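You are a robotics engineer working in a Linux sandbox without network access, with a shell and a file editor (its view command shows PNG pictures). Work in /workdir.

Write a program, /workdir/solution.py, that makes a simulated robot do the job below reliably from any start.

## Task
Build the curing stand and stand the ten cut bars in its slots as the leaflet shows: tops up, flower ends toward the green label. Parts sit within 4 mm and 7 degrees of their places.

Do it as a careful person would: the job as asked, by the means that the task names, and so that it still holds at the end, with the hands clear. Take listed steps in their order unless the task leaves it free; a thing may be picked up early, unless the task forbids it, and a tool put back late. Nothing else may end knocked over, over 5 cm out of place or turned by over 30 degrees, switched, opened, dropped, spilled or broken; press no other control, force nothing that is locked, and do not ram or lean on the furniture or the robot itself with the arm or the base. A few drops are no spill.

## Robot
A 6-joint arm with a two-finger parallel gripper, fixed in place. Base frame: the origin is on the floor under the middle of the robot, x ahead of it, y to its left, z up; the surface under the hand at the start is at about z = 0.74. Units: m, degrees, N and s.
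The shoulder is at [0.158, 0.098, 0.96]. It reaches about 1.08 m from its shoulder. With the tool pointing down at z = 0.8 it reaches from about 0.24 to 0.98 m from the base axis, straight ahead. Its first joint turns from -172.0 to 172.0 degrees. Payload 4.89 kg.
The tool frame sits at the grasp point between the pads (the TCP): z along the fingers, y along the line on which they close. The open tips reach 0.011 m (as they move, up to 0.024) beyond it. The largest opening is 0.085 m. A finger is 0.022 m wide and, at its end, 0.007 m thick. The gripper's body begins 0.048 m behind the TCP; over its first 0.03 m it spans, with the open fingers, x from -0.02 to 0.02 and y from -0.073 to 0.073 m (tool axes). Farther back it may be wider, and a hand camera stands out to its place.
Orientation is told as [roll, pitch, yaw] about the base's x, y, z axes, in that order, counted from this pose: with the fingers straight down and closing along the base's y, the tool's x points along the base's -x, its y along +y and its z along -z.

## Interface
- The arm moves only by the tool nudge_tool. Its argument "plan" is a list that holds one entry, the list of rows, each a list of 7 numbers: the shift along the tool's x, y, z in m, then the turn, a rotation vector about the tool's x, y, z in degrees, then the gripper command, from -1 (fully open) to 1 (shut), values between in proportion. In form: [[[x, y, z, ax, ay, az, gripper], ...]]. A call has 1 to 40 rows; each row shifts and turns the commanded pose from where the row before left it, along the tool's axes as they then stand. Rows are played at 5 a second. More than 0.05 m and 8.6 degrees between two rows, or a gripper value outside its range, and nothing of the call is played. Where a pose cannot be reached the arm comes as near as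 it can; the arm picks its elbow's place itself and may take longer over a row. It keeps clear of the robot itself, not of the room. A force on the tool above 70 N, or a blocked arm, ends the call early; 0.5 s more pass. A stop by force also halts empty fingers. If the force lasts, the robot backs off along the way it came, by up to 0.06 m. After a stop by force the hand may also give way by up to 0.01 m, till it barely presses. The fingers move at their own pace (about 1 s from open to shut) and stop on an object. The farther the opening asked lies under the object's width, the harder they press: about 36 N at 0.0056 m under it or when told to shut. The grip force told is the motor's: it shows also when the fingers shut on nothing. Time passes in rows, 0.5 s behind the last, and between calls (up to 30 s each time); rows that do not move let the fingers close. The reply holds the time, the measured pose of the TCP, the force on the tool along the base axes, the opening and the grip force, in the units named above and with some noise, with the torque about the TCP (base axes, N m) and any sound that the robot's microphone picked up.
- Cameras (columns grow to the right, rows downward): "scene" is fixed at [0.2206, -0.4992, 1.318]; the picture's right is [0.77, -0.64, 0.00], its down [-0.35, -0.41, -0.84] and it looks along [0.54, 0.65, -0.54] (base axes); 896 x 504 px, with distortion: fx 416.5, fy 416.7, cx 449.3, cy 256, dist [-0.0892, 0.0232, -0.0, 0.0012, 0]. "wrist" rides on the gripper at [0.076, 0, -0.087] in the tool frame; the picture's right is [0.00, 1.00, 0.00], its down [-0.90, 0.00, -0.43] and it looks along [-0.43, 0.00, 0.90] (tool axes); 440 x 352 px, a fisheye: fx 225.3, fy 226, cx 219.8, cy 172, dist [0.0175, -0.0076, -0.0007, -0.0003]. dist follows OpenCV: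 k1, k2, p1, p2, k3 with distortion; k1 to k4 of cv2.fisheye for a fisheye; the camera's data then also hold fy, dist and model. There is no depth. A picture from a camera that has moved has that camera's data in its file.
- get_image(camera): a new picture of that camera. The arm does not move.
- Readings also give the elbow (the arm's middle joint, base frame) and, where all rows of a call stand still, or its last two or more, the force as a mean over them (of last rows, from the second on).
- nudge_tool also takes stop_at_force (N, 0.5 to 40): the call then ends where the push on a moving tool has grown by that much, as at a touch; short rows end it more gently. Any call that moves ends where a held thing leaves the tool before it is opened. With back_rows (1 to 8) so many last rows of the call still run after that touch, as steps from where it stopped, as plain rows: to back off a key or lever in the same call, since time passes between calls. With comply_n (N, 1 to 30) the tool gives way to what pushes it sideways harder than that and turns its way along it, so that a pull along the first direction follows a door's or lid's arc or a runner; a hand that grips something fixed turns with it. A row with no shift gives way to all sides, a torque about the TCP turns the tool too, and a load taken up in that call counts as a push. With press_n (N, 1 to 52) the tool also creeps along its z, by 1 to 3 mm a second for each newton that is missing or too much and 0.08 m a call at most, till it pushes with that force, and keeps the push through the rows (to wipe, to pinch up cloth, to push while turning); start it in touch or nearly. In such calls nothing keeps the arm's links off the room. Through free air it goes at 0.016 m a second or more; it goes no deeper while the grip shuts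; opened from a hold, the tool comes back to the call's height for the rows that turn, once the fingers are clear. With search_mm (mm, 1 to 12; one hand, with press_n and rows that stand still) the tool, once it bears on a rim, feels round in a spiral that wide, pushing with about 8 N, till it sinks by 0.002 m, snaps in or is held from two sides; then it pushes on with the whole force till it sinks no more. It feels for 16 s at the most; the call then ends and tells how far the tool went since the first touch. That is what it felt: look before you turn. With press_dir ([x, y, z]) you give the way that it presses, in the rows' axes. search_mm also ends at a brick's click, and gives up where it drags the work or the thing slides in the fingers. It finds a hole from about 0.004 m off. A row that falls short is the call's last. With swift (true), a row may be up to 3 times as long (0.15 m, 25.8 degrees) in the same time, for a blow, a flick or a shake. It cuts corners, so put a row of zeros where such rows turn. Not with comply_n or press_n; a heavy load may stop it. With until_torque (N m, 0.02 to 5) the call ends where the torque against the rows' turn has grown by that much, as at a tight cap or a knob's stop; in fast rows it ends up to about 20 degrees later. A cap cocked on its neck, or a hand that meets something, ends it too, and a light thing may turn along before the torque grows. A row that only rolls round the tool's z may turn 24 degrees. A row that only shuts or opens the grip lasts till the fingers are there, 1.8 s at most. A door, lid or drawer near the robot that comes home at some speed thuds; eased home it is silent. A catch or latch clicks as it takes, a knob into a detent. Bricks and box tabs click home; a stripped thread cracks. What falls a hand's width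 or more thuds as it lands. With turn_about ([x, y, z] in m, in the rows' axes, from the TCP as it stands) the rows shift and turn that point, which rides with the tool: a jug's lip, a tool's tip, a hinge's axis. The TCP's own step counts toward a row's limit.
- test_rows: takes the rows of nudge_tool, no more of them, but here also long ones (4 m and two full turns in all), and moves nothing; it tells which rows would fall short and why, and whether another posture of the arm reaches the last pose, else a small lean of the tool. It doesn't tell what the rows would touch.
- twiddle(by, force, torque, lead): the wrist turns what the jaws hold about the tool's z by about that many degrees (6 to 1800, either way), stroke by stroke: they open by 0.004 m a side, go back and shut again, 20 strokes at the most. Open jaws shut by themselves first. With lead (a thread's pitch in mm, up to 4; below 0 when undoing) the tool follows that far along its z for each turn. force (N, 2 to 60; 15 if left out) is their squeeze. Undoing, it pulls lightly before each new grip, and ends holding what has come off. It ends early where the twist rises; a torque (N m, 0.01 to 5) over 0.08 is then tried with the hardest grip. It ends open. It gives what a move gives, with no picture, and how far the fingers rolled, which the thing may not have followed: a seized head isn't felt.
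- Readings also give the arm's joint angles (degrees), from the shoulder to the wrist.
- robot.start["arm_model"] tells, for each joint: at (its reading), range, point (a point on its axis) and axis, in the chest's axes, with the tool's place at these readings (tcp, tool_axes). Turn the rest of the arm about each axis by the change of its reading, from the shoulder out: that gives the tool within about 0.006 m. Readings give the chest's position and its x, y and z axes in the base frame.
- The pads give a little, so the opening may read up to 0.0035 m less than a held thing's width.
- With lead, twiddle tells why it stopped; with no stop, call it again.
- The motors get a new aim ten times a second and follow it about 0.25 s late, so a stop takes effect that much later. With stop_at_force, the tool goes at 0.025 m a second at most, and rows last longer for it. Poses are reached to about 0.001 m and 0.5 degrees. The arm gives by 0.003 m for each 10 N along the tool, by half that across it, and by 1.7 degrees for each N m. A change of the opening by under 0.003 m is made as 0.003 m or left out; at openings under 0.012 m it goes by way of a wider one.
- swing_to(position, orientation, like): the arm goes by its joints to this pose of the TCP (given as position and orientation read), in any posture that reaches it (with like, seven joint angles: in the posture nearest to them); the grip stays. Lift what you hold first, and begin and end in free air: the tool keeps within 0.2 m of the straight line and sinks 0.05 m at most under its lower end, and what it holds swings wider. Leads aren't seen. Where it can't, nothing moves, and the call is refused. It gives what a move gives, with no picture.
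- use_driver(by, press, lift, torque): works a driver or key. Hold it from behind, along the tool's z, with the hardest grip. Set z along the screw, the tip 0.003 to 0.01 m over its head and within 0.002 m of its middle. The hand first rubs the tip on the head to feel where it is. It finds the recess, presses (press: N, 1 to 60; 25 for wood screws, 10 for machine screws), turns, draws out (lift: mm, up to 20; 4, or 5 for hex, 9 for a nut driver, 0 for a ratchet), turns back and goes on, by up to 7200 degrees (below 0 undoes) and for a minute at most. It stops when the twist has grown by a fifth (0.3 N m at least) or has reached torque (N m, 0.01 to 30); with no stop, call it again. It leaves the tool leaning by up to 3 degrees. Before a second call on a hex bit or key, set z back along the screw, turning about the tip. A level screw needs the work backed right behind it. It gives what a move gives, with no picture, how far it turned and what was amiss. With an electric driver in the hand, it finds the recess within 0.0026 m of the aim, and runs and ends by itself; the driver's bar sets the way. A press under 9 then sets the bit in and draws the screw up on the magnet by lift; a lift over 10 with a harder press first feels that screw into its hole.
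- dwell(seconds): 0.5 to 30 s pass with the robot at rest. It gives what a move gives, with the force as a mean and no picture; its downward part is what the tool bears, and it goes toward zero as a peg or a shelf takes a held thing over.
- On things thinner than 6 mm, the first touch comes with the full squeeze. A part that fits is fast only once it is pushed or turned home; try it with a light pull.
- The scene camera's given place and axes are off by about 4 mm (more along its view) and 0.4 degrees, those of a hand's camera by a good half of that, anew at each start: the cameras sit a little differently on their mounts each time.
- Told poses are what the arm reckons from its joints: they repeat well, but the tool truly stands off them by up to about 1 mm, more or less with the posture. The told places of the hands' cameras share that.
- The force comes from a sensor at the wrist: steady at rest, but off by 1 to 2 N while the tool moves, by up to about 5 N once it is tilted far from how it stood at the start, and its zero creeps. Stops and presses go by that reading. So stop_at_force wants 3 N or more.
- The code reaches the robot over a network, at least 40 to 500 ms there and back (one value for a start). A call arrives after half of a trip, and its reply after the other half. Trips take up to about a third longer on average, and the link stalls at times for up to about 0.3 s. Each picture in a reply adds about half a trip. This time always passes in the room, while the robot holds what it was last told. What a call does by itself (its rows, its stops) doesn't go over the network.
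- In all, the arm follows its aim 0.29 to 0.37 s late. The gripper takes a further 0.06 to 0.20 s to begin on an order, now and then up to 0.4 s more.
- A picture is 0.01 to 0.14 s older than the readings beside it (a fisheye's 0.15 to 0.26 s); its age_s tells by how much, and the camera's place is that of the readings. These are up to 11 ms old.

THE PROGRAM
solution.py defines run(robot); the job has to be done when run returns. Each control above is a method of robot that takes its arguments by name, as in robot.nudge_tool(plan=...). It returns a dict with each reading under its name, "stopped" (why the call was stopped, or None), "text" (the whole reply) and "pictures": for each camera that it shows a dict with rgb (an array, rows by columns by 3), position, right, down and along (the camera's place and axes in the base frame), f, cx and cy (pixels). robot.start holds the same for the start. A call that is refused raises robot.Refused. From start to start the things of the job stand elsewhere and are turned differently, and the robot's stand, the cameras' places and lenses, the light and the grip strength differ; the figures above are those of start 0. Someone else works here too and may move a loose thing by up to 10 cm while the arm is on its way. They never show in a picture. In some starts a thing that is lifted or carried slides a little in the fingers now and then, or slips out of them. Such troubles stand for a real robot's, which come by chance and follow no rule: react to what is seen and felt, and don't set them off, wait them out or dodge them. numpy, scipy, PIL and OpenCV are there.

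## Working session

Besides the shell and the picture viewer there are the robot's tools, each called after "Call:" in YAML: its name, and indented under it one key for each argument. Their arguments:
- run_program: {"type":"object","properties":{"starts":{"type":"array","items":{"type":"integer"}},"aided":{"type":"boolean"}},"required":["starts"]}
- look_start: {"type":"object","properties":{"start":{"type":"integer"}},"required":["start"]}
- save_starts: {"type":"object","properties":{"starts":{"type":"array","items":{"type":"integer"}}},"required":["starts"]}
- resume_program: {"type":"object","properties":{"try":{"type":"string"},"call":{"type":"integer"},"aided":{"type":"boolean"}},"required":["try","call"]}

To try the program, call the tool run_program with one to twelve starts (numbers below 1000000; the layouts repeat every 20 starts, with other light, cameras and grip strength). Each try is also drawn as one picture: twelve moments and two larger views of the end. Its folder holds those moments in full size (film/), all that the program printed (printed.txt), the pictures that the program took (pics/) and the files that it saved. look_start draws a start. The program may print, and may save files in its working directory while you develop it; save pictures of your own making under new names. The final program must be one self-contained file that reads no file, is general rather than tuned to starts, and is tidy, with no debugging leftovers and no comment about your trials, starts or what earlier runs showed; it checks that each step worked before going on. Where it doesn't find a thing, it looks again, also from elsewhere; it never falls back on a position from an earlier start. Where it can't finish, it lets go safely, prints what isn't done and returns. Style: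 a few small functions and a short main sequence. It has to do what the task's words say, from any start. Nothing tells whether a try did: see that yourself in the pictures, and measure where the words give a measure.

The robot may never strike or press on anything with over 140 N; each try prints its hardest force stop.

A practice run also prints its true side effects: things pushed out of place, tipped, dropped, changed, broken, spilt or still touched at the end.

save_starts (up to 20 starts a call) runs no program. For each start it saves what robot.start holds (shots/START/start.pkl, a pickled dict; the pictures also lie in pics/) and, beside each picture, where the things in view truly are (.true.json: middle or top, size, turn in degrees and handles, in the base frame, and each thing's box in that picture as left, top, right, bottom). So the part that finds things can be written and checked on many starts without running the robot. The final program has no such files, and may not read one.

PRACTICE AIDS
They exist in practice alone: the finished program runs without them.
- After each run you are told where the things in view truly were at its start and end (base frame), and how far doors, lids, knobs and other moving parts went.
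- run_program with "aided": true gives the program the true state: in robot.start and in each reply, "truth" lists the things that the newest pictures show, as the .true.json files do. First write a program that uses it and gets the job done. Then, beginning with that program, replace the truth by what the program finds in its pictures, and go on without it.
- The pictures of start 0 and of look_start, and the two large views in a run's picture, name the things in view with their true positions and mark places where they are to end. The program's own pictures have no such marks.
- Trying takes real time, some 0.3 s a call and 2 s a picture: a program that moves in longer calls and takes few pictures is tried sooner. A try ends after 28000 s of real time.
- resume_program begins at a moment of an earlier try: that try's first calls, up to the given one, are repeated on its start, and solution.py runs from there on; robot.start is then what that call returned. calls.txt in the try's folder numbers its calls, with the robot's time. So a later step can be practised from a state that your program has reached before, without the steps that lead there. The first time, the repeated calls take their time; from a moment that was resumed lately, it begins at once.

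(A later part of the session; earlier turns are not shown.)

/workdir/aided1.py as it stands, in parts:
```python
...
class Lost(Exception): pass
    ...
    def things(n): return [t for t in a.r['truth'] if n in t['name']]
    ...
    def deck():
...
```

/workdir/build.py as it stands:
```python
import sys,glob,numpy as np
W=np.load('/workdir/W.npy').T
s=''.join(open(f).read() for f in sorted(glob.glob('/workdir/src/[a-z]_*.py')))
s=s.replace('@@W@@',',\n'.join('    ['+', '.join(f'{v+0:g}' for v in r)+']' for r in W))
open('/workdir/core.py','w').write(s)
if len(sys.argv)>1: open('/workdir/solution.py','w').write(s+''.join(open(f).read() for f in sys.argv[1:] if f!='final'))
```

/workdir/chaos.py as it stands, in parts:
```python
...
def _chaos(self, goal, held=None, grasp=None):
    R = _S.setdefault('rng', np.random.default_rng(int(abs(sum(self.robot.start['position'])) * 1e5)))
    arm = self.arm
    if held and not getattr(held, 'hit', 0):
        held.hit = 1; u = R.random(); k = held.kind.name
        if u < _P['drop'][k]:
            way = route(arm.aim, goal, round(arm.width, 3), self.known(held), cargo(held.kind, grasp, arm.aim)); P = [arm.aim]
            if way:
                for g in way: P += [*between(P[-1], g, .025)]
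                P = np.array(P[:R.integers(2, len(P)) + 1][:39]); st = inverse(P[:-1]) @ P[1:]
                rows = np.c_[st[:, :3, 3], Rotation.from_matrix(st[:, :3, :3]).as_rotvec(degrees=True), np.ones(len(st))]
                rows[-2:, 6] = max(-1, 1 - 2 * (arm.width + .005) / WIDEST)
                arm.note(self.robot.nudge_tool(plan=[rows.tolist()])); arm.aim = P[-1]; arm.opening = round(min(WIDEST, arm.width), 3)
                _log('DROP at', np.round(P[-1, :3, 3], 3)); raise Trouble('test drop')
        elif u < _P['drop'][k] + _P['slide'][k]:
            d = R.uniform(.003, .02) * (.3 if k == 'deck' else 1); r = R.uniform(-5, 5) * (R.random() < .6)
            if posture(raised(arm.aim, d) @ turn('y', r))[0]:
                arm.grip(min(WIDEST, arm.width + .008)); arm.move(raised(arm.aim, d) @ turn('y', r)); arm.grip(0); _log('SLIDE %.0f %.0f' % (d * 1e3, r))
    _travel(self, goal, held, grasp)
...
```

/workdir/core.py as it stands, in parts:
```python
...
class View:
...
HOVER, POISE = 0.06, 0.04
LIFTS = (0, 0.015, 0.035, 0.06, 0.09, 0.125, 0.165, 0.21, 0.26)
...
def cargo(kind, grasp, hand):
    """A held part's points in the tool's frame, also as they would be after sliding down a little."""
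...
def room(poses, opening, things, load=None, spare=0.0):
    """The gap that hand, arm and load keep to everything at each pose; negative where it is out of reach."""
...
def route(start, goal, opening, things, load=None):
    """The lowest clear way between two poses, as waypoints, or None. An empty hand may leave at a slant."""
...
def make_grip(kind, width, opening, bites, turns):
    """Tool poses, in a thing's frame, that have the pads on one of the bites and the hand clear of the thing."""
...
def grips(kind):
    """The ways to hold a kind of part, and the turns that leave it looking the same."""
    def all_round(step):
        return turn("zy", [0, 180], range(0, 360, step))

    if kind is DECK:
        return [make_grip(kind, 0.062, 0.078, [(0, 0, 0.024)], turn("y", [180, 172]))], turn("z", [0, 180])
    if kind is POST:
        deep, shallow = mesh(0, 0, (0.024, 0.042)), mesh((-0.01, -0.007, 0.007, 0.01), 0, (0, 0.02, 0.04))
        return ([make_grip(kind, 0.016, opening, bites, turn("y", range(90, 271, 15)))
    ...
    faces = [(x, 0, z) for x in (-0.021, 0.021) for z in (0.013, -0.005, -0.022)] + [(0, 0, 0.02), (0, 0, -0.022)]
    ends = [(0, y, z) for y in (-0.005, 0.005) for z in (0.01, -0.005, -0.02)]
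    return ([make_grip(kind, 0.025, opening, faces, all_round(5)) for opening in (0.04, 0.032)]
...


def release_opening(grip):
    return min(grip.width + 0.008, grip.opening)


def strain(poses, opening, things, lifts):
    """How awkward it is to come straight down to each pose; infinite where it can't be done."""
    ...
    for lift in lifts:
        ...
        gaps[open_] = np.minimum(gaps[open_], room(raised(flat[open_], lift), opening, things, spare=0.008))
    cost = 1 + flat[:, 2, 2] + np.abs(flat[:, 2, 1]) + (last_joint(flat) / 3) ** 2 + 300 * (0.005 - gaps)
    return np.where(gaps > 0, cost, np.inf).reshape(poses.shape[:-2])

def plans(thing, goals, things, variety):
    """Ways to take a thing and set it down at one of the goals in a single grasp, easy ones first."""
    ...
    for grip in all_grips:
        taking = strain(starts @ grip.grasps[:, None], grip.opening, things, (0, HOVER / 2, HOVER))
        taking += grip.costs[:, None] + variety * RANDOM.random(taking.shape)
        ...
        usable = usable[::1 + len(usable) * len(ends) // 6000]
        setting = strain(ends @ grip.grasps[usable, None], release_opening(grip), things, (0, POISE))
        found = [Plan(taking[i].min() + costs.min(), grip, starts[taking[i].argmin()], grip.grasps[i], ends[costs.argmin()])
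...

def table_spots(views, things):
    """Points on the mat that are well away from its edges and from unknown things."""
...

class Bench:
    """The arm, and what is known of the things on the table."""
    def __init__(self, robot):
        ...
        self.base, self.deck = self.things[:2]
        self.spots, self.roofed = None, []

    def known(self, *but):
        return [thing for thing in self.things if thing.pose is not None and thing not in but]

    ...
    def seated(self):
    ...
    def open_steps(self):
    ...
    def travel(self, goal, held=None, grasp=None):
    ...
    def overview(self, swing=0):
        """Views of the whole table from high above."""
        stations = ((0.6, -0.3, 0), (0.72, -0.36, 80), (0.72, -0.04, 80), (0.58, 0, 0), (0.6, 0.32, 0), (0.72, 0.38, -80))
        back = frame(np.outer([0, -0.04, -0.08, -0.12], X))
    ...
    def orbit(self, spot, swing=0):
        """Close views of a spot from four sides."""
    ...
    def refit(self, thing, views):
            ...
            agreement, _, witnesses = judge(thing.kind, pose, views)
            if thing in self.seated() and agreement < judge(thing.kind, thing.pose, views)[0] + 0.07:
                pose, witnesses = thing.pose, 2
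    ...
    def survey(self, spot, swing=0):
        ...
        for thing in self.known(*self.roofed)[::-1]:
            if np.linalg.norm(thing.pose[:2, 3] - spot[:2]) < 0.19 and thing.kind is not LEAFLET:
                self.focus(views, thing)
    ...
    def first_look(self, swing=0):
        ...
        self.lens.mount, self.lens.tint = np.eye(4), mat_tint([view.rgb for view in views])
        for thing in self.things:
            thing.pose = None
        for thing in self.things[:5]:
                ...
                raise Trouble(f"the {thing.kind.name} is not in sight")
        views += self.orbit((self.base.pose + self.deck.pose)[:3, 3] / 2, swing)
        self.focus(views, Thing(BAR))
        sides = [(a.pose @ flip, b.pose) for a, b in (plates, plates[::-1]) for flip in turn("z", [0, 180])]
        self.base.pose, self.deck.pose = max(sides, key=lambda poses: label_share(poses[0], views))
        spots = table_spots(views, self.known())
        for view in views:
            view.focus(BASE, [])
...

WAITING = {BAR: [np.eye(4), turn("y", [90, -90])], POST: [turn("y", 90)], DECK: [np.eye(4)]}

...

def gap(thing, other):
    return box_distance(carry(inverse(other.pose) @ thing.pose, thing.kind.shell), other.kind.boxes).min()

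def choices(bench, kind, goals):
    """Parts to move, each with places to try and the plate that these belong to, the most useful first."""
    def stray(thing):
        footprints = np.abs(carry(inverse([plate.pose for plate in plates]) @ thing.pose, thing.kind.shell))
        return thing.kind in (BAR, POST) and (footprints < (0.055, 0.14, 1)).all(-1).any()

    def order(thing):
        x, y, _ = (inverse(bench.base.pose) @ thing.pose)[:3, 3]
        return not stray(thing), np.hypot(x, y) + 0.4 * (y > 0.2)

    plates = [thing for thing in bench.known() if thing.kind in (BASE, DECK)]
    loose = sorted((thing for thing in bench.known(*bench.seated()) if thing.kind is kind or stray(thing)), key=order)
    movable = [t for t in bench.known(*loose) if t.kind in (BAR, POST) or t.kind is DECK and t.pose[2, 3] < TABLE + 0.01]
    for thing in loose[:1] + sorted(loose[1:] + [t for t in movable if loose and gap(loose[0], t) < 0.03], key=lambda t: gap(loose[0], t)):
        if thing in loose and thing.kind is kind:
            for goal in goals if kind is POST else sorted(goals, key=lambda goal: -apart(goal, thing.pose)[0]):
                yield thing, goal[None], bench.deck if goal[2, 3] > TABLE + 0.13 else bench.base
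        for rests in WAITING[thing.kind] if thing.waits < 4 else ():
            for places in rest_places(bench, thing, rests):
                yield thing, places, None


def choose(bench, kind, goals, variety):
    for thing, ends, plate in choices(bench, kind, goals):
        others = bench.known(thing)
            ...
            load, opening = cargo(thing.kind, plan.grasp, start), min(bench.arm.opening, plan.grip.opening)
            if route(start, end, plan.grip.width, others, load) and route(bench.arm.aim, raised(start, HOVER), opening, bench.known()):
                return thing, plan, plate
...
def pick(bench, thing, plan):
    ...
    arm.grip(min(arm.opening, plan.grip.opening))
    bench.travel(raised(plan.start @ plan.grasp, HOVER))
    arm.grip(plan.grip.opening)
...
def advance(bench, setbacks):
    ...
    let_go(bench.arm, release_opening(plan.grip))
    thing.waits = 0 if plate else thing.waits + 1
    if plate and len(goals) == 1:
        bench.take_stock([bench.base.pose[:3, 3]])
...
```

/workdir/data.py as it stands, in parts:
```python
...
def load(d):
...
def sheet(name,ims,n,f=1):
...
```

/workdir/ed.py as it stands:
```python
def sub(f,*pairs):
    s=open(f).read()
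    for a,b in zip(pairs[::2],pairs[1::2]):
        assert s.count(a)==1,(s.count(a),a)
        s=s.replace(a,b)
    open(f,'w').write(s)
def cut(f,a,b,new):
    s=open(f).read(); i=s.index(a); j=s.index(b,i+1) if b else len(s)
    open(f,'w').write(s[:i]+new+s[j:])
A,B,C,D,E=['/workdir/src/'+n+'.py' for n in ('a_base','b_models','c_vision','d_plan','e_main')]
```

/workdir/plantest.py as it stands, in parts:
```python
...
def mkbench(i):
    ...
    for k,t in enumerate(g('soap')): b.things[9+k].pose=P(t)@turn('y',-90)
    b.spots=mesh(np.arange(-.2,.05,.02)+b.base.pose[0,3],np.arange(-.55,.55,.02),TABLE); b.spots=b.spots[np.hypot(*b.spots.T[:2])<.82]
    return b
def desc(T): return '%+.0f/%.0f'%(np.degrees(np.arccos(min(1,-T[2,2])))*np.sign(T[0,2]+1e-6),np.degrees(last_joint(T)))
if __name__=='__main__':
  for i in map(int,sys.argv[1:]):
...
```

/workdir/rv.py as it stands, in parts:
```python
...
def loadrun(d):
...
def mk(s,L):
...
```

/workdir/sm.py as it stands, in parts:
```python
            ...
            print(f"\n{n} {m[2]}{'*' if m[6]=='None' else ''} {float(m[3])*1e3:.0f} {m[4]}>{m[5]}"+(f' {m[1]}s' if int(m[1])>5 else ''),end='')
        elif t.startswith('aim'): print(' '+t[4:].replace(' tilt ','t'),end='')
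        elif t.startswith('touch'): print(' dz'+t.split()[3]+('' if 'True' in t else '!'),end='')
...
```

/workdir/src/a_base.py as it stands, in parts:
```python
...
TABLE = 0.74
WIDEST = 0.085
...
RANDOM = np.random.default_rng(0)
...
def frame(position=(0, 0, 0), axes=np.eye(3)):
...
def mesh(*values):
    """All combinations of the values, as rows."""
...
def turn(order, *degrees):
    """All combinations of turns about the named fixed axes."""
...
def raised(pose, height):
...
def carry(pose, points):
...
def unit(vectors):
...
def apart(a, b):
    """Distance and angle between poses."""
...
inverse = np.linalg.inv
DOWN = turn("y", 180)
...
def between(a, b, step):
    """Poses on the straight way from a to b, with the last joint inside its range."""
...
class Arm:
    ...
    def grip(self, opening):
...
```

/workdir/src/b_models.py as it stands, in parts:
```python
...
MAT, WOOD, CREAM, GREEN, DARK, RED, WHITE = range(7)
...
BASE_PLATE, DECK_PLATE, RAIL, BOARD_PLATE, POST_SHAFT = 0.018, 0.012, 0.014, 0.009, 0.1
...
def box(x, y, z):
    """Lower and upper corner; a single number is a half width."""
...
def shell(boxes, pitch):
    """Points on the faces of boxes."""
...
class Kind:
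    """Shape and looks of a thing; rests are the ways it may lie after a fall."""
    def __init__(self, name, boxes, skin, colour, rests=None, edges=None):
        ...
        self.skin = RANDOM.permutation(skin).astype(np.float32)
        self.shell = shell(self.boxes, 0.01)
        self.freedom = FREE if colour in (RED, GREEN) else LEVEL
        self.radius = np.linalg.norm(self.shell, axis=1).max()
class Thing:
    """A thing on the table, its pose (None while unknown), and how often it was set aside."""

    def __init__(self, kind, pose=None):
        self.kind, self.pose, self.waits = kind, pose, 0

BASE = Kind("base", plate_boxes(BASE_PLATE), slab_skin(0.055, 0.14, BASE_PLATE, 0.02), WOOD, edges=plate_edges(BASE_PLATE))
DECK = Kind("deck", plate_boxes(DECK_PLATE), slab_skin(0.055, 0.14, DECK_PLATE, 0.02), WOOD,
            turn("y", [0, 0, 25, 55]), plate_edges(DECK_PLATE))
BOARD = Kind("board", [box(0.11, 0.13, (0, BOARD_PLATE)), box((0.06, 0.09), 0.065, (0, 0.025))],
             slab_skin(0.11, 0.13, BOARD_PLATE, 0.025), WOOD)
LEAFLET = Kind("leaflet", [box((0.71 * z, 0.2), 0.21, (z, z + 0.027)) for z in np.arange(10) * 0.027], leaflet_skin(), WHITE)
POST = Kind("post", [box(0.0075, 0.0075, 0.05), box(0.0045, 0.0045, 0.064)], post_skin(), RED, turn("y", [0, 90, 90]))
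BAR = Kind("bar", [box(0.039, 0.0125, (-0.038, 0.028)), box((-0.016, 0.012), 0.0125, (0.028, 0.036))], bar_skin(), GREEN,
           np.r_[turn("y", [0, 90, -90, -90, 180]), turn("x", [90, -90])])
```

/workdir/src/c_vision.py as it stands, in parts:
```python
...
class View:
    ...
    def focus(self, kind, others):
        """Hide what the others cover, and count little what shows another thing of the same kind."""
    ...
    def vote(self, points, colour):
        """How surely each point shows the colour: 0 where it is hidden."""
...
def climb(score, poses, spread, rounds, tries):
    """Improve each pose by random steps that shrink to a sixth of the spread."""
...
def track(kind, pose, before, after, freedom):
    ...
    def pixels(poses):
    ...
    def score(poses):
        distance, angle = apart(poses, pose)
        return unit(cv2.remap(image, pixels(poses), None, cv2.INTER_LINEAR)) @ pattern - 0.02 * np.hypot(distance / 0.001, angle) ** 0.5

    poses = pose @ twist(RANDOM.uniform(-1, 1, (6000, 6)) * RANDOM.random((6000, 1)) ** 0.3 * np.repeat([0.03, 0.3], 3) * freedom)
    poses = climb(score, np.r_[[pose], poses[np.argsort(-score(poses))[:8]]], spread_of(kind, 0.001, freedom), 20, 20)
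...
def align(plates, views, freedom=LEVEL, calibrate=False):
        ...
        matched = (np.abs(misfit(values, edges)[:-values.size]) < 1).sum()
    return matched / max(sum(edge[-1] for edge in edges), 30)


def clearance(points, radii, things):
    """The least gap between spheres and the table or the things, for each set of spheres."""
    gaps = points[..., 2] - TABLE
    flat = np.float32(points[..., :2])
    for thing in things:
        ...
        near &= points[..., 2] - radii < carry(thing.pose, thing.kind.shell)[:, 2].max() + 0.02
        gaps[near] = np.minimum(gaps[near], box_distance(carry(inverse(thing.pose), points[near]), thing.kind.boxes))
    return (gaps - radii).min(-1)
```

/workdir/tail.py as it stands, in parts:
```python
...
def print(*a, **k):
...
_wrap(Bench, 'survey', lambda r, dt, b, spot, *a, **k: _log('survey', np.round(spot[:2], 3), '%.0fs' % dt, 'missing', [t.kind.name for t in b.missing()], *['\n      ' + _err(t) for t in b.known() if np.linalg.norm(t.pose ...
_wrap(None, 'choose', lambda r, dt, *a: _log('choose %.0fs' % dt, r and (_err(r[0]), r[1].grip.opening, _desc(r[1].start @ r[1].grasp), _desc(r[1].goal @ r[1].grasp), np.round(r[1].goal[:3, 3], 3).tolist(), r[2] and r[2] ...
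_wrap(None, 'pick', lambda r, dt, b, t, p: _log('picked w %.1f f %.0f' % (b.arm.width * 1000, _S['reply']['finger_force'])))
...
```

```bash
cd /workdir && cp -r src /tmp/src_016 && cat > /tmp/e.py <<'E'
import sys; sys.path.insert(0,'/workdir')
from ed import *
sub(B,'''        self.shell = shell(self.boxes, 0.01)
''','''        self.shell, self.corners = shell(self.boxes, 0.01), shell(self.boxes, 9)
''',
'''POST = Kind("post"''','''WALL = Kind("wall", [box((0, 1), 0.05, (0, 0.9))], np.zeros((0, 7)), WHITE)
POST = Kind("post"''')
sub(C,'''        return unit(cv2.remap(image, pixels(poses), None, cv2.INTER_LINEAR)) @ pattern - 0.02 * np.hypot(distance / 0.001, angle) ** 0.5
''','''        doubt = 0.02 * np.hypot(distance / 0.001, angle) ** 0.5 + 0.004 * angle
        return unit(cv2.remap(image, pixels(poses), None, cv2.INTER_LINEAR)) @ pattern - doubt
''',
'''RANDOM.uniform(-1, 1, (6000, 6)) * RANDOM.random((6000, 1)) ** 0.3 * np.repeat([0.03, 0.3], 3) * freedom)''',
'''RANDOM.uniform(-1, 1, (12000, 6)) * RANDOM.random((12000, 1)) ** 0.3 * np.repeat([0.045, 0.3], 3) * freedom)''',
'''    return matched / max(sum(edge[-1] for edge in edges), 30)
''','''    shown = sum(edge[-1] for edge in edges)
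    return (matched + 0.35 * max(30 - shown, 0)) / max(shown, 30)
''')
cut(C,'    flat = np.float32(points[..., :2])','        gaps[near] =','''    (x, y, z), margin = np.moveaxis(points, -1, 0).copy(), np.max(radii) + 0.02
    for thing in things:
        corners = carry(thing.pose, thing.kind.corners)
        low, high = corners.min(0) - margin, corners.max(0) + margin
        near = (low[0] < x) & (x < high[0]) & (low[1] < y) & (y < high[1]) & (z < high[2])
''')
cut(D,'    ends = [(0, y, z)','def release_opening','''    depths = (-0.009, -0.004, 0.004, 0.009)
    ends, crest, shoulders = mesh(0, depths, (0.012, -0.005, -0.022)), mesh(-0.003, depths, -0.001), mesh((-0.029, 0.029), depths, -0.005)
    return ([make_grip(kind, 0.025, opening, faces, all_round(5)) for opening in (0.04, 0.032)]
            + [make_grip(kind, 0.078, WIDEST, ends, turn("z", 90) @ all_round(10)),
               make_grip(kind, 0.074, WIDEST, crest, turn("x", 90) @ all_round(10)),
               make_grip(kind, 0.067, WIDEST, shoulders, turn("x", 90) @ all_round(10))], np.eye(4)[None])


''')
cut(D,'def strain(','    cost = 1 +','''def backed(poses, distance):
    """Tool poses moved upward, but not along the line on which the fingers close."""
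    closing = poses[..., :3, 1]
    return frame(distance * unit(1.001 * Z - closing * closing[..., 2:])) @ poses


def strain(poses, width, opening, things, lifts):
    """How awkward it is to come down to each pose and work the fingers there; infinite where it can't be done."""
    flat = poses.reshape(-1, 4, 4)
    gaps = np.full(len(flat), 0.005)
    for lift, fingers in [(0, opening), (0, width)] + [(lift, opening) for lift in lifts]:
        clear = gaps > 0
        gaps[clear] = np.minimum(gaps[clear], room(backed(flat[clear], lift), fingers, things, spare=0.008))
''')
sub(D,'grip.grasps[:, None], grip.opening, things, (0, HOVER / 2, HOVER))','grip.grasps[:, None], grip.width, grip.opening, things, (HOVER / 2, HOVER))',
'release_opening(grip), things, (0, POISE))','grip.width, release_opening(grip), things, (POISE,))')

cut(E,'def table_spots','class Bench','''def read_table(views, things):
    """Walls to keep the arm off the room on both sides of the table, and points well inside its bare mat."""
    xs, ys = np.linspace(0.25, 0.95, 71), np.linspace(-0.85, 0.85, 171)
    grid = mesh(xs, ys, TABLE).reshape(len(xs), len(ys), 3)
    covered = clearance(grid[:, :, None] + 0.01 * Z, 0, things) < 0.009
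    mat = cv2.medianBlur(np.uint8(covered | (sum(view.vote(grid, MAT) for view in views) > 0.5)), 3)
    along, across = np.cumsum(mat.mean(1) - 0.3), np.cumsum(mat.mean(0) - 0.3)
    front, right, left = xs[along.argmin()], ys[across.argmin()], ys[across.argmax()]
    walls = [Thing(WALL, frame((x, y, TABLE))) for x, y in ((front - 0.4, left + 0.05), (front + 0.35, right - 0.08))]
    spots = grid[::2, ::2][cv2.erode(mat, np.ones((11, 11)))[::2, ::2] > 0]
    return walls, spots[np.hypot(spots[:, 0], spots[:, 1]) < 0.82]


''')
sub(E,'self.spots, self.roofed = None, []','self.spots, self.walls, self.roofed = None, [], []',
'return [thing for thing in self.things if thing.pose is not None and','return [thing for thing in self.things + self.walls if thing.pose is not None and',
'and thing.kind is not LEAFLET:','and thing.kind not in (LEAFLET, WALL):',
'''        for thing in self.things:
            thing.pose = None''','''        for thing in self.known():
            thing.pose = None''',
'''        views += self.orbit((self.base.pose + self.deck.pose)[:3, 3] / 2, swing)
        self.focus(views, Thing(BAR))
''','''        self.focus(views, Thing(WALL))
        self.walls, spots = read_table(views, self.known())
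        views += self.orbit((self.base.pose + self.deck.pose)[:3, 3] / 2, swing)
        self.focus(views, Thing(WALL))
''',
'''        spots = table_spots(views, self.known())
''','',
'(0.72, 0.38, -80))','(0.72, 0.35, -80))',
'route(bench.arm.aim, raised(start, HOVER), opening','route(bench.arm.aim, backed(start, HOVER), opening',
'bench.travel(raised(plan.start @ plan.grasp, HOVER))','bench.travel(backed(plan.start @ plan.grasp, HOVER))',
'views)[0] + 0.07:','views)[0] + 0.025:',
'bench.known(*loose) if t.kind in','bench.known(*loose, *bench.roofed) if t.kind in',
)
E
python3 /tmp/e.py && python3 build.py && cat > /tmp/t.py <<'E'
import sys; sys.path.insert(0,'/workdir')
from rv import *
for g in grips(BAR)[0]: print(g.width,len(g.grasps),end='; ')
for d in ['013_start8','015_start0','015_start11','015_start2','015_start64','016_start1','016_start3','016_start5','016_start6']:
    S,L=loadrun(d); ns=sorted(S)[:6]
    V=[mk(S[n],L)[0] for n in ns]; T=mk(S[sorted(S)[18]],L)[1][:5]
    for v in V: v.focus(WALL,T)
    w,s=read_table(V,T); print(d,np.round([w[0].pose[0,3]+.4-T[0].pose[0,3],w[0].pose[1,3]-.05-T[0].pose[1,3],w[0].pose[1,3]-.05-w[1].pose[1,3]-.08],3),len(s))
E
./py /tmp/t.py
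```

```text
0.025 620; 0.025 608; 0.078 732; 0.074 284; 0.067 248; 013_start8 [-0.263  0.604  1.24 ] 817
015_start0 [-0.294  0.604  1.23 ] 477
015_start11 [-0.261  0.608  1.24 ] 355
015_start2 [-0.249  0.614  1.24 ] 726
015_start64 [-0.269  0.618  1.24 ] 464
016_start1 [-0.264  0.624  1.24 ] 667
016_start3 [-0.284  0.607  1.24 ] 887
016_start5 [-0.264  0.634  1.24 ] 777
016_start6 [-0.293  0.607  1.24 ] 863
```

```bash
cd /workdir && python3 - <<'E'
import sys; sys.path.insert(0,'/workdir')
from ed import *
sub('/workdir/plantest.py',"    b.spots=mesh(np.arange(-.2,.05,.02)+b.base.pose[0,3],np.arange(-.55,.55,.02),TABLE)","    x,y=b.base.pose[:2,3]; b.walls=[Thing(WALL,frame((x-.67,y+.665,TABLE))),Thing(WALL,frame((x+.08,y-.7,TABLE)))]\n    b.spots=mesh(np.arange(-.21,.15,.02)+x,np.arange(-.56,.56,.02)+y,TABLE)")
E
cat > droptest.py <<'E'
# offline: drop a part at a random stage, see whether the planner gets it to a goal.  usage: droptest.py first last
from plantest import *
from multiprocessing import Pool
import os
def stages(i):
    f=f'/tmp/stages{i}.pkl'
    if not os.path.exists(f):
        b=mkbench(i); out=[]
        while b.open_steps():
            _,kind,goals=b.open_steps()[0]; th,pl,plate=choose(b,kind,goals,0)
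            out.append(([t.pose for t in b.things],b.things.index(th),pl.goal)); th.pose=pl.goal; b.arm.aim=raised(pl.goal@pl.grasp,.04)
        pickle.dump(out,open(f,'wb'))
    return pickle.load(open(f,'rb'))
def settle(kind,pose,others):
    while clearance(carry(raised(pose,-.002),kind.shell),0,others)>0: pose=raised(pose,-.002)
    score=lambda P:-P[:,2,3]+4*np.minimum(clearance(carry(P,kind.shell),0,others),0)
    for s in (.004,.003,.001): pose=climb(score,pose[None],s*np.r_[1,1,1,[2/kind.radius]*3],25,40)[0]
    return pose
def case(n):
    R=np.random.default_rng(n); i=n%20; b=mkbench(i); st=stages(i); f=f'/tmp/case{n}.pkl'
    poses,k,goal=st[R.integers(len(st))]
    for t,p in zip(b.things,poses): t.pose=p
    th=b.things[k]
    if not os.path.exists(f):
        u=R.random()*(R.random()<.65); p=th.pose[:3,3]*(1-u)+goal[:3,3]*u+R.normal(size=3)*(.03 if th.kind is not DECK else .01); p[2]=1.05
        rest=turn('x',R.choice([90,-90])) if th.kind is not DECK else np.eye(4)
        pickle.dump(settle(th.kind,frame(p)@turn('z',R.uniform(-180,180) if th.kind is not DECK else R.normal()*8)@rest,b.known(th)),open(f,'wb'))
    th.pose=pickle.load(open(f,'rb')); b.arm.aim=frame((.6,0,1.1))@DOWN
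    se=b.seated(); b.roofed=[t for t in se+[b.base] if b.deck in se and t.pose[2,3]<TABLE+.1]
    return b,th
def one(n):
    b,th=case(n); t0=time.time(); rel=(inverse(b.base.pose)@th.pose)[:3,3]*1e3
    s='%d %s x%.2f %s up%s: '%(n,th.kind.name,b.base.pose[0,3],np.int32(rel),np.round(th.pose[2,:3],1)); ok=False
    for m in range(16):
        if th in b.seated(): ok=True; break
        _,kind,goals=b.open_steps()[0]
        try: t,pl,plate=choose(b,kind,goals,0)
        except Trouble: break
        s+=(t.kind.name[0].upper() if t is th else t.kind.name[0])+('%.0f'%(pl.grip.width*1e3) if t is th else '')+('' if plate else '*')+' '
        t.pose=pl.goal; t.waits=0 if plate else t.waits+1; b.arm.aim=raised(pl.goal@pl.grasp,.04); b.arm.opening=release_opening(pl.grip)
    return ok,s+'%.0fs'%(time.time()-t0)
if __name__=='__main__':
    a=list(map(int,sys.argv[1:])); P=Pool(2); P.map(stages,range(20))
    R=P.map(one,range(*a) if len(a)==2 else a,1)
    open('/tmp/drop.txt','w').write('\n'.join(s for _,s in R))
    for ok,s in R:
        if not ok or s.count('*')>3 or len(a)!=2: print('ok  ' if ok else 'FAIL',s)
    print(sum(ok for ok,_ in R),'of',len(R))
E
time timeout 570 ./py droptest.py 0 60
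```

```text
FAIL 15 bar x0.75 [-77 135  81] up[ 0.  -0.2 -1. ]: B25* B25* B25* B25* b 7s
FAIL 23 bar x0.65 [-91  20  26] up[ 0.  -0.9 -0.4]: b b b* b b* b b* b b* b b* b b* b b* b 29s
FAIL 32 bar x0.70 [ -7 184  46] up[-0.1  0.6 -0.8]: b 5s
FAIL 49 bar x0.76 [-93 -20  26] up[-0.   0.9 -0.4]: b b b* b b b* b b* b b* b b* b b* b b* 27s
56 of 60
real	1m45.936s
user	3m10.664s
sys	0m0.375s
```

```bash
cd /workdir && cat > dbg.py <<'E'
from droptest import *
import data
ims=[]
for n in map(int,sys.argv[1:]):
    b,th=case(n); O=b.known(th); print(n,np.round(th.pose[:3,3],3),'pen %.1f'%(clearance(carry(th.pose,th.kind.shell),0,O)*1e3),'x',np.round(th.pose[:3,0],2))
    G,tw=grips(th.kind)
    print('  takeable',[(g.width,int(np.isfinite(strain(th.pose@tw@g.grasps[:,None],g.width,g.opening,O,(.03,.06))).sum()),int(np.isfinite(strain(th.pose@tw@g.grasps[:,None],g.width,g.opening,[t for t in O if t.kind not in (BAR,POST)],(.03,.06))).sum())) for g in G])
    im=np.full((400,400,3),90,np.uint8)
    P=np.concatenate([np.c_[carry(t.pose,shell(t.kind.boxes,.002)),np.full(len(shell(t.kind.boxes,.002)),t is th)] for t in b.known() if t.kind is not WALL]); P=P[np.argsort(P[:,2])]
    for p in P[(np.abs(P[:,:2]-th.pose[:2,3])<.2).all(1)]:
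        v,u=np.int32((th.pose[:2,3]-p[:2])*1e3+200); c=min(255,110+(p[2]-TABLE)*1500); im[v-1:v+2,u-1:u+2]=(c,c*(1-.6*p[3]),c*.6)
    cv2.putText(im,str(n),(5,25),0,.8,(255,255,0),2); ims.append(im)
data.sheet('a',ims,min(4,len(ims)),.7)
E
./py dbg.py 15 23 32 49; cat > /tmp/t.py <<'E'
import sys; sys.path.insert(0,'/workdir')
from droptest import *
b,th=case(15)
for m in range(4):
    _,kind,goals=b.open_steps()[0]; t,pl,plate=choose(b,kind,goals,0); print(kind.name,len(goals),np.round(pl.goal[:3,3],3),np.round(pl.goal[2,:3]),np.round(pl.goal[:3,0],2)); t.pose=pl.goal; t.waits+=1
E
./py /tmp/t.py
```

```text
15 [0.681 0.108 0.822] pen 2.4 x [0.24 0.97 0.03]
  takeable [(0.025, 2, 20), (0.025, 21, 21), (0.078, 77, 77), (0.074, 0, 0), (0.067, 0, 0)]
23 [0.564 0.053 0.766] pen 0.2 x [-0.15 -0.99  0.02]
  takeable [(0.025, 0, 0), (0.025, 0, 0), (0.078, 68, 68), (0.074, 0, 0), (0.067, 0, 0)]
32 [0.684 0.242 0.786] pen 0.0 x [-0.99  0.08 -0.07]
  takeable [(0.025, 0, 2), (0.025, 0, 2), (0.078, 110, 114), (0.074, 0, 0), (0.067, 0, 0)]
49 [ 0.662 -0.015  0.766] pen 0.2 x [-0.06  1.   -0.  ]
  takeable [(0.025, 0, 0), (0.025, 0, 0), (0.078, 134, 134), (0.074, 0, 0), (0.067, 0, 0)]
bar 2 [0.636 0.086 0.779] [1. 0. 0.] [-0.  0.  1.]
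bar 2 [0.636 0.086 0.779] [1. 0. 0.] [-0.  0.  1.]
bar 2 [0.636 0.086 0.779] [1. 0. 0.] [-0.  0.  1.]
bar 2 [0.636 0.086 0.779] [1. 0. 0.] [-0.  0.  1.]
```

View /workdir/v/a.png

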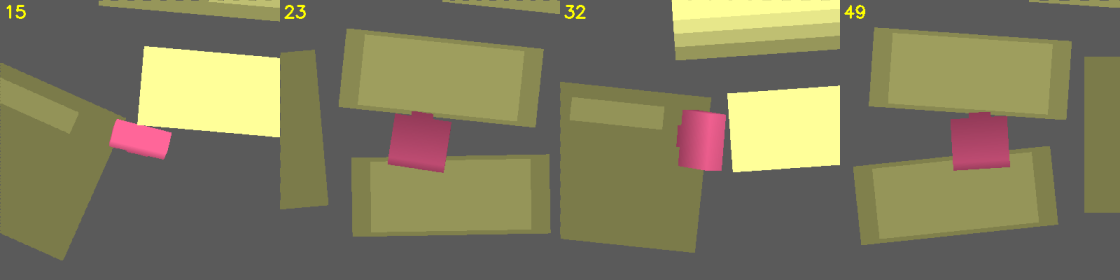

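```bash
cd /workdir && cat > /tmp/t.py <<'E'
import sys; sys.path.insert(0,'/workdir')
from droptest import *
for n in (23,32):
  b,th=case(n); _,kind,goals=b.open_steps()[0]; O=b.known(th); k=0
  for t,ends,plate in choices(b,kind,goals):
    if t is not th: continue
    ends = ends[clearance(carry(raised(ends, 0.006), t.kind.shell), 0.004, O) > 0] if not plate else ends
    P=list(plans(t,ends,O,0)) if len(ends) else []
    print(len(ends),len(P),end=' ')
    for pl in P[:1]:
        s=pl.start@pl.grasp; k+=1
        if k<3: print(desc(s),np.round(1e3*room(frame(np.outer(LIFTS,Z))@s,pl.grip.width,O,cargo(BAR,pl.grasp,s))),end='')
    print(';',end=' ')
  print()
E
./py /tmp/t.py
```

```text
1 0 ; 1 0 ; 1 0 ; 1 0 ; 1 0 ; 2 0 ; 6 0 ; 2 0 ; 0 0 ; 24 0 ; 0 0 ; 4 0 ; 14 0 ; 8 0 ; 0 0 ; 48 0 ; 0 0 ; 
1 0 ; 1 0 ; 24 0 ; 24 0 ; 24 0 ; 24 0 ; 22 0 ; 0 0 ; 48 0 ; 48 0 ; 48 0 ; 48 0 ; 48 0 ; 0 0 ; 
```

```bash
cd /workdir && cat > /tmp/e.py <<'E'
import sys; sys.path.insert(0,'/workdir')
from ed import *
cut(E,'WAITING = {','def gap(','''WAITING = {BAR: [np.eye(4), turn("y", [90, -90]), turn("x", [90, -90])], POST: [turn("y", 90)], DECK: [np.eye(4)]}


def rest_places(bench, thing, rests):
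    """Roomy places nearby where a part can wait, lying in one of these ways with its top toward the robot."""
    on_board = mesh(np.linspace(-0.07, 0.02, 5), np.linspace(-0.09, 0.09, 9), BOARD_PLATE)
    spots = np.concatenate([bench.spots] + [carry(board.pose, on_board) for board in bench.known() if board.kind is BOARD])
    others, radius = bench.known(thing), 0.07 + 0.015 * thing.waits
    crowding = (np.minimum(clearance(spots[:, None] + radius * Z, radius, others), 0)
                + 5 * np.minimum(clearance(spots[:, None] + mesh(*[(-0.04, 0, 0.04)] * 2, 0.005), 0.005, others), 0))
    order = np.argsort(np.linalg.norm(spots - thing.pose[:3, 3], axis=1) - 12 * crowding)
    poses = (turn("z", range(0, 360, 15))[:, None] @ rests).reshape(-1, 4, 4)
    poses[:, 2, 3] = -carry(poses, thing.kind.shell)[..., 2].min(1)
    for spot in spots[order[[0, 3, 10, 25, 50, 89]]]:
        yield frame(spot) @ poses[poses[:, :3, 2] @ unit(spot * (1, 1, 0)) < 0.01]


''')
E
python3 /tmp/e.py && python3 build.py && time timeout 570 ./py droptest.py 0 240
```

```text
FAIL 118 post x0.76 [ -21 -157    8] up[ 0.1 -1.  -0. ]: d* p p* p p* p p* p p* p p* p p* p p* p 83s
FAIL 162 post x0.67 [ -2 161   7] up[ 0.  1. -0.]: p* b* p p* p p* p p* p p* p p* p p* p p* 76s
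ok   165 post x0.63 [-60 330  18] up[-0.3  1.   0. ]: b* b* b* P16* P16 19s
ok   191 bar x0.83 [-37   8  44] up[ 0. -1.  0.]: B78* b* b b* b b* b B25 28s
ok   220 bar x0.81 [-210  404   77] up[-0.3 -0.6 -0.8]: b* b* b B25* B25* B25 4s
FAIL 227 post x0.68 [  89 -159   13] up[ 0.   1.  -0.1]: p* p p* p p* p p* p p* p p* p p* p p* p 151s
FAIL 229 post x0.76 [-36 163   7] up[ 0. -1. -0.]: 4s
236 of 240
real	6m49.759s
user	11m19.651s
sys	0m0.539s
```

```bash
cd /workdir && grep -h "FOUND post\|DROP\|left the tool" runs/01[3-6]*/log.txt | grep -B1 "FOUND post" | grep -v '^--' | cut -c1-110; ./py dbg.py 118 162 227 229
```

```text
[267 625] DROP at [0.65  0.107 1.043]
[313 730] FOUND post(628 154 790) e(1.3 -0.6 -18.0) tilt 0
[167 376] DROP at [0.637 0.3   0.95 ]
[178 397] FOUND post(650 248 756) e(0.5 -1.9 0.1) tilt 99
[225 546] DROP at [0.667 0.377 0.92 ]
[236 570] FOUND post(667 376 817) e(0.2 -0.9 1.9) tilt 0
118 [ 0.734 -0.243  0.748] pen 0.1 x [0.2  0.97 0.12]
  takeable [(0.016, 0, 0), (0.016, 0, 0), (0.016, 0, 0), (0.016, 0, 0)]
162 [0.669 0.228 0.748] pen 0.1 x [-0.01 -1.    0.  ]
  takeable [(0.016, 0, 0), (0.016, 0, 0), (0.016, 0, 0), (0.016, 0, 0)]
227 [ 0.765 -0.206  0.753] pen 0.1 x [-1.   -0.09  0.01]
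  takeable [(0.016, 0, 0), (0.016, 0, 0), (0.016, 0, 0), (0.016, 0, 6)]
229 [0.732 0.165 0.748] pen 0.2 x [ 0.41 -0.91  0.  ]
  takeable [(0.016, 0, 0), (0.016, 0, 0), (0.016, 0, 10), (0.016, 0, 20)]
```

View /workdir/v/a.png

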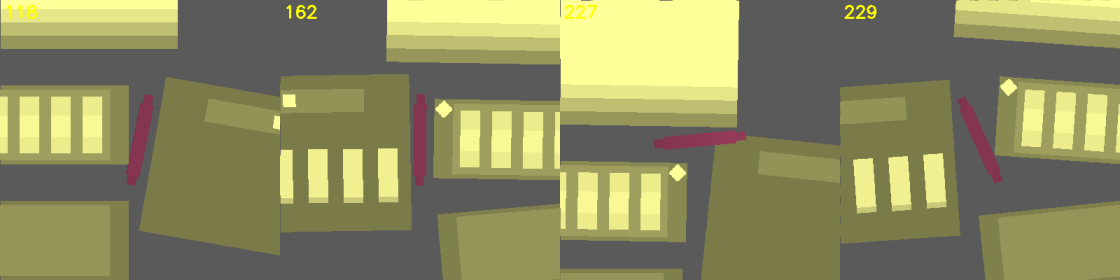

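```bash
cd /workdir && cat > /tmp/e.py <<'E'
import sys; sys.path.insert(0,'/workdir')
from ed import *
sub(B,'''its pose (None while unknown), and how often it was set aside."""''','''its pose (None while unknown), how often it was set aside, and whether it got away."""''',
'self.kind, self.pose, self.waits = kind, pose, 0','self.kind, self.pose, self.waits, self.fallen = kind, pose, 0, False')
cut(D,'        deep, shallow = mesh','    faces =','''        bites = [mesh(0, 0, (0.024, 0.042))] + [mesh((-depth, depth), 0, (0, 0.02, 0.036, 0.05)) for depth in (0.007, 0.01, 0.0135)]
        return ([make_grip(kind, 0.016, opening, some, turn("y", range(90, 271, 15)))
                 for some in bites for opening in (0.032, 0.022)], turn("xz", [0, 180], range(0, 360, 15)))
''')
cut(E,'def choices(','def choose(','''def choices(bench, kind, goals):
    """Parts to move, each with places to try and the plate that these belong to, the most useful first."""
    def stray(thing):
        footprints = np.abs(carry(inverse([plate.pose for plate in plates]) @ thing.pose, thing.kind.shell))
        return thing.fallen or thing.kind is not DECK and (footprints < (0.055, 0.14, 1)).all(-1).any()

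    def order(thing):
        x, y, _ = (inverse(bench.base.pose) @ thing.pose)[:3, 3]
        return not stray(thing), np.hypot(x, y) + 0.4 * (y > 0.2)

    plates, seated = [thing for thing in bench.known() if thing.kind in (BASE, DECK)], bench.seated()
    movable = [t for t in bench.known(*bench.roofed) if t.kind in (BAR, POST) or t.kind is DECK and t not in seated]
    loose = sorted((thing for thing in movable if thing not in seated and (thing.kind is kind or stray(thing))), key=order)
    blockers = [thing for thing in movable if loose and thing not in loose and thing.waits < 2 and gap(loose[0], thing) < 0.06]
    for thing in loose[:1] + sorted(loose[1:] + blockers, key=lambda thing: gap(loose[0], thing)):
        if thing in loose and thing.kind is kind:
            for goal in goals if kind is POST else sorted(goals, key=lambda goal: -apart(goal, thing.pose)[0]):
                yield thing, goal[None], bench.deck if goal[2, 3] > TABLE + 0.13 else bench.base
        for rests in WAITING[thing.kind] if thing.waits < 6 else ():
            for places in rest_places(bench, thing, rests):
                yield thing, places, None


''')
sub(E,'''        thing.pose = None
        let_go''','''        thing.pose, thing.fallen = None, True
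        let_go''','    thing.waits = 0 if plate else thing.waits + 1\n','    thing.waits, thing.fallen = thing.waits + (not plate), False\n',
'0.07 + 0.015 * thing.waits','0.07 + 0.01 * thing.waits')
sub('/workdir/droptest.py','t.waits=0 if plate else t.waits+1','t.waits+=not plate; t.fallen=False',
"    poses,k,goal=st[R.integers(len(st))]","    if n>=1000: st=[s for s in st if 5<=s[1]<9]\n    poses,k,goal=st[R.integers(len(st))]",
"        pickle.dump(settle(th.kind,frame(p)@turn('z',R.uniform(-180,180) if th.kind is not DECK else R.normal()*8)@rest,b.known(th)),open(f,'wb'))",
"""        q=settle(th.kind,frame(p)@turn('z',R.uniform(-180,180) if th.kind is not DECK else R.normal()*8)@rest,b.known(th))
        if n>=1000:
            d=frame(.001*unit(np.cross(Z,q[:3,2])))
            for _ in range(int(R.exponential(70))):
                if clearance(carry(raised(d@q,.002),POST.shell),0,b.known(th))<0: break
                q=d@q
            q=settle(POST,q,b.known(th))
        pickle.dump(q,open(f,'wb'))""",
"th.pose=pickle.load(open(f,'rb'));","th.pose=pickle.load(open(f,'rb')); th.fallen=True;",'range(16)','range(9)')
E
python3 /tmp/e.py && python3 build.py && time timeout 570 ./py droptest.py 1000 1050
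```

```text
FAIL 1006 post x0.66 [77 48  7] up[-0.  1.  0.]: b* b* p* b* b* P16* b b b 81s
FAIL 1008 post x0.63 [ 89 -30   7] up[ 0.  1. -0.]: b* b* b* b* p* b b* b b 120s
FAIL 1036 post x0.79 [71 39 10] up[ 0.4  0.9 -0. ]: b* b* b* b* b b* b* b b* 86s
47 of 50
real	4m16.165s
user	7m8.308s
sys	0m6.229s
```

```bash
cd /workdir && cat > /tmp/e.py <<'E'
import sys; sys.path.insert(0,'/workdir')
from ed import *
sub(E,'''            for goal in goals if kind is POST else sorted(goals, key=lambda goal: -apart(goal, thing.pose)[0]):
''','''            for goal in sorted(goals, key=lambda goal: abs(goal[1, 3] - thing.pose[1, 3]) - goal[0, 3], reverse=kind is BAR):
''')
sub('/workdir/chaos.py',"                P = np.array(P[:R.integers(2, len(P)) + 1][:39]); st",
"""                P = P[:R.integers(2, len(P)) + 1][:32]
                if k != 'deck':
                    for s in R.permutation([-1, 1]):
                        q = raised(frame(P[-1][:3, 3], Rotation.from_rotvec(s * .55 * unit(np.cross(P[-1][:3, 1], Z))).as_matrix() @ P[-1][:3, :3]), .02)
                        if room(between(P[-1], q, .01), round(arm.width, 3), self.known(held), carry(inverse(grasp), held.kind.shell), .01).min() > 0: P += [*between(P[-1], q, .025), q, q]; break
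                P = np.array(P); st""")
open('/workdir/chaos2.py','w').write('''
_P = dict(drop=dict(bar=.5, post=.6, deck=.7), slide=dict(bar=0, post=0, deck=.3))
_grips = grips
def grips(kind):
    g, tw = _grips(kind); c = _S.get('pref')
    if c is None or kind is DECK: return g, tw
    return (g[:2] + [g[2 + c % 3]] if kind is BAR else g[:2] + g[6 - 2 * (c % 2):][:2]), tw
_choose = choose
def choose(bench, *a):
    _S['pref'] = _S['count'] = _S.get('count', 0) + 1
    try:
        r = _choose(bench, *a)
        if r[0].fallen or not any(t.fallen for t in bench.known()): return r
    except Trouble: pass
    _S['pref'] = None
    return _choose(bench, *a)
''')
sub('/workdir/tail.py',"r[1].grip.opening, _desc","r[1].grip.opening if r[1].grip.opening < WIDEST else r[1].grip.width, _desc")
sub('/workdir/sm.py',"        elif t.startswith('aim')","        elif t.startswith('picked') and float(t.split()[2])>26: print(' w'+t.split()[2],end='')\n        elif t.startswith('aim')")
E
python3 /tmp/e.py && python3 build.py tail.py chaos.py chaos2.py && ./py plantest.py 0 1 6 11 | cut -c1-400
```

```text
0: b40 +65/1>-25/-6 ^15; b40 +70/-23>-20/5 ^165; b40 +65/-30>-25/2 ^165; b40 +65/-33>-25/-1 ^125; b40 +65/-36>-25/-3 ^90; p32 +0/-2>+0/35 ^35; p32 +0/-7>+0/48 ^35; p32 +0/6>+0/-37 ^35; p32 +0/-3>+0/-51 ^35; d78 +0/-23>+0/-1 ^125; b40 +70/-32>-20/-1 ^90; b*40 +50/6>-40/-6 ^35; b40 +0/-10>+0/-8 ^90; b*40 +55/9>-35/-4 ^35; b40 +0/-6>+0/-5 ^90; b*40 +55/13>-35/-2 ^35; b40 +0/-2>+0/2 ^35; b*40 +45/18>-
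1: b40 +55/-33>-35/-5 ^60; b40 +55/-38>-35/-7 ^60; b40 +55/-42>-35/-10 ^35; b40 +55/-46>-35/-13 ^15; b40 +50/-51>-40/-14 ^15; p32 +0/-1>+0/20 ^35; p32 +0/-6>+0/32 ^35; p32 +0/0>+0/-48 ^35; p32 +0/7>+0/41 ^35; d78 +0/-20>+0/-15 ^125; b40 +50/13>-40/-14 ^165; b40 +55/17>-35/-13 ^125; b40 +55/22>-35/-10 ^35; b40 +50/27>-40/-7 ^35; b40 +50/31>-40/-4 ^15; 3s
6: b40 +65/-9>-25/1 ^60; b40 +50/-18>-40/-2 ^60; b40 +50/-24>-40/-4 ^15; b40 +55/-30>-35/-7 ^15; b40 +50/-37>-40/-9 ^15; p32 +0/1>+0/27 ^35; p32 +0/-6>+0/40 ^35; p32 +0/-3>+0/-40 ^35; p32 +0/3>+0/50 ^35; d78 +0/-3>+0/-7 ^125; b40 +55/27>-35/-10 ^165; b40 +50/33>-40/-7 ^165; b40 +55/34>-35/-5 ^35; b40 +55/38>-35/-2 ^15; b40 +50/43>-40/1 ^15; 4s
11: b*40 +55/1>-35/-1 ^15; b40 +70/-24>-20/-5 ^90; b40 +70/-26>-20/-8 ^90; b40 +0/-1>+0/-19 ^15; b40 +70/-28>-20/-10 ^125; b40 +70/-31>-20/-13 ^90; p32 +0/-5>+0/24 ^35; p32 +15/6>+15/39 ^35; p32 +0/5>+0/-48 ^35; p32 +0/-5>+0/42 ^35; d78 +0/-28>+0/-13 ^165; b*40 +40/-50>+50/54 ^15; b40 +5/76>-5/-6 ^125; b*40 +55/4>-35/-21 ^35; b40 +20/-34>+20/-21 ^260; b*40 +50/8>-40/11 ^35; b40 +0/18>+0/-16 ^210; 
```

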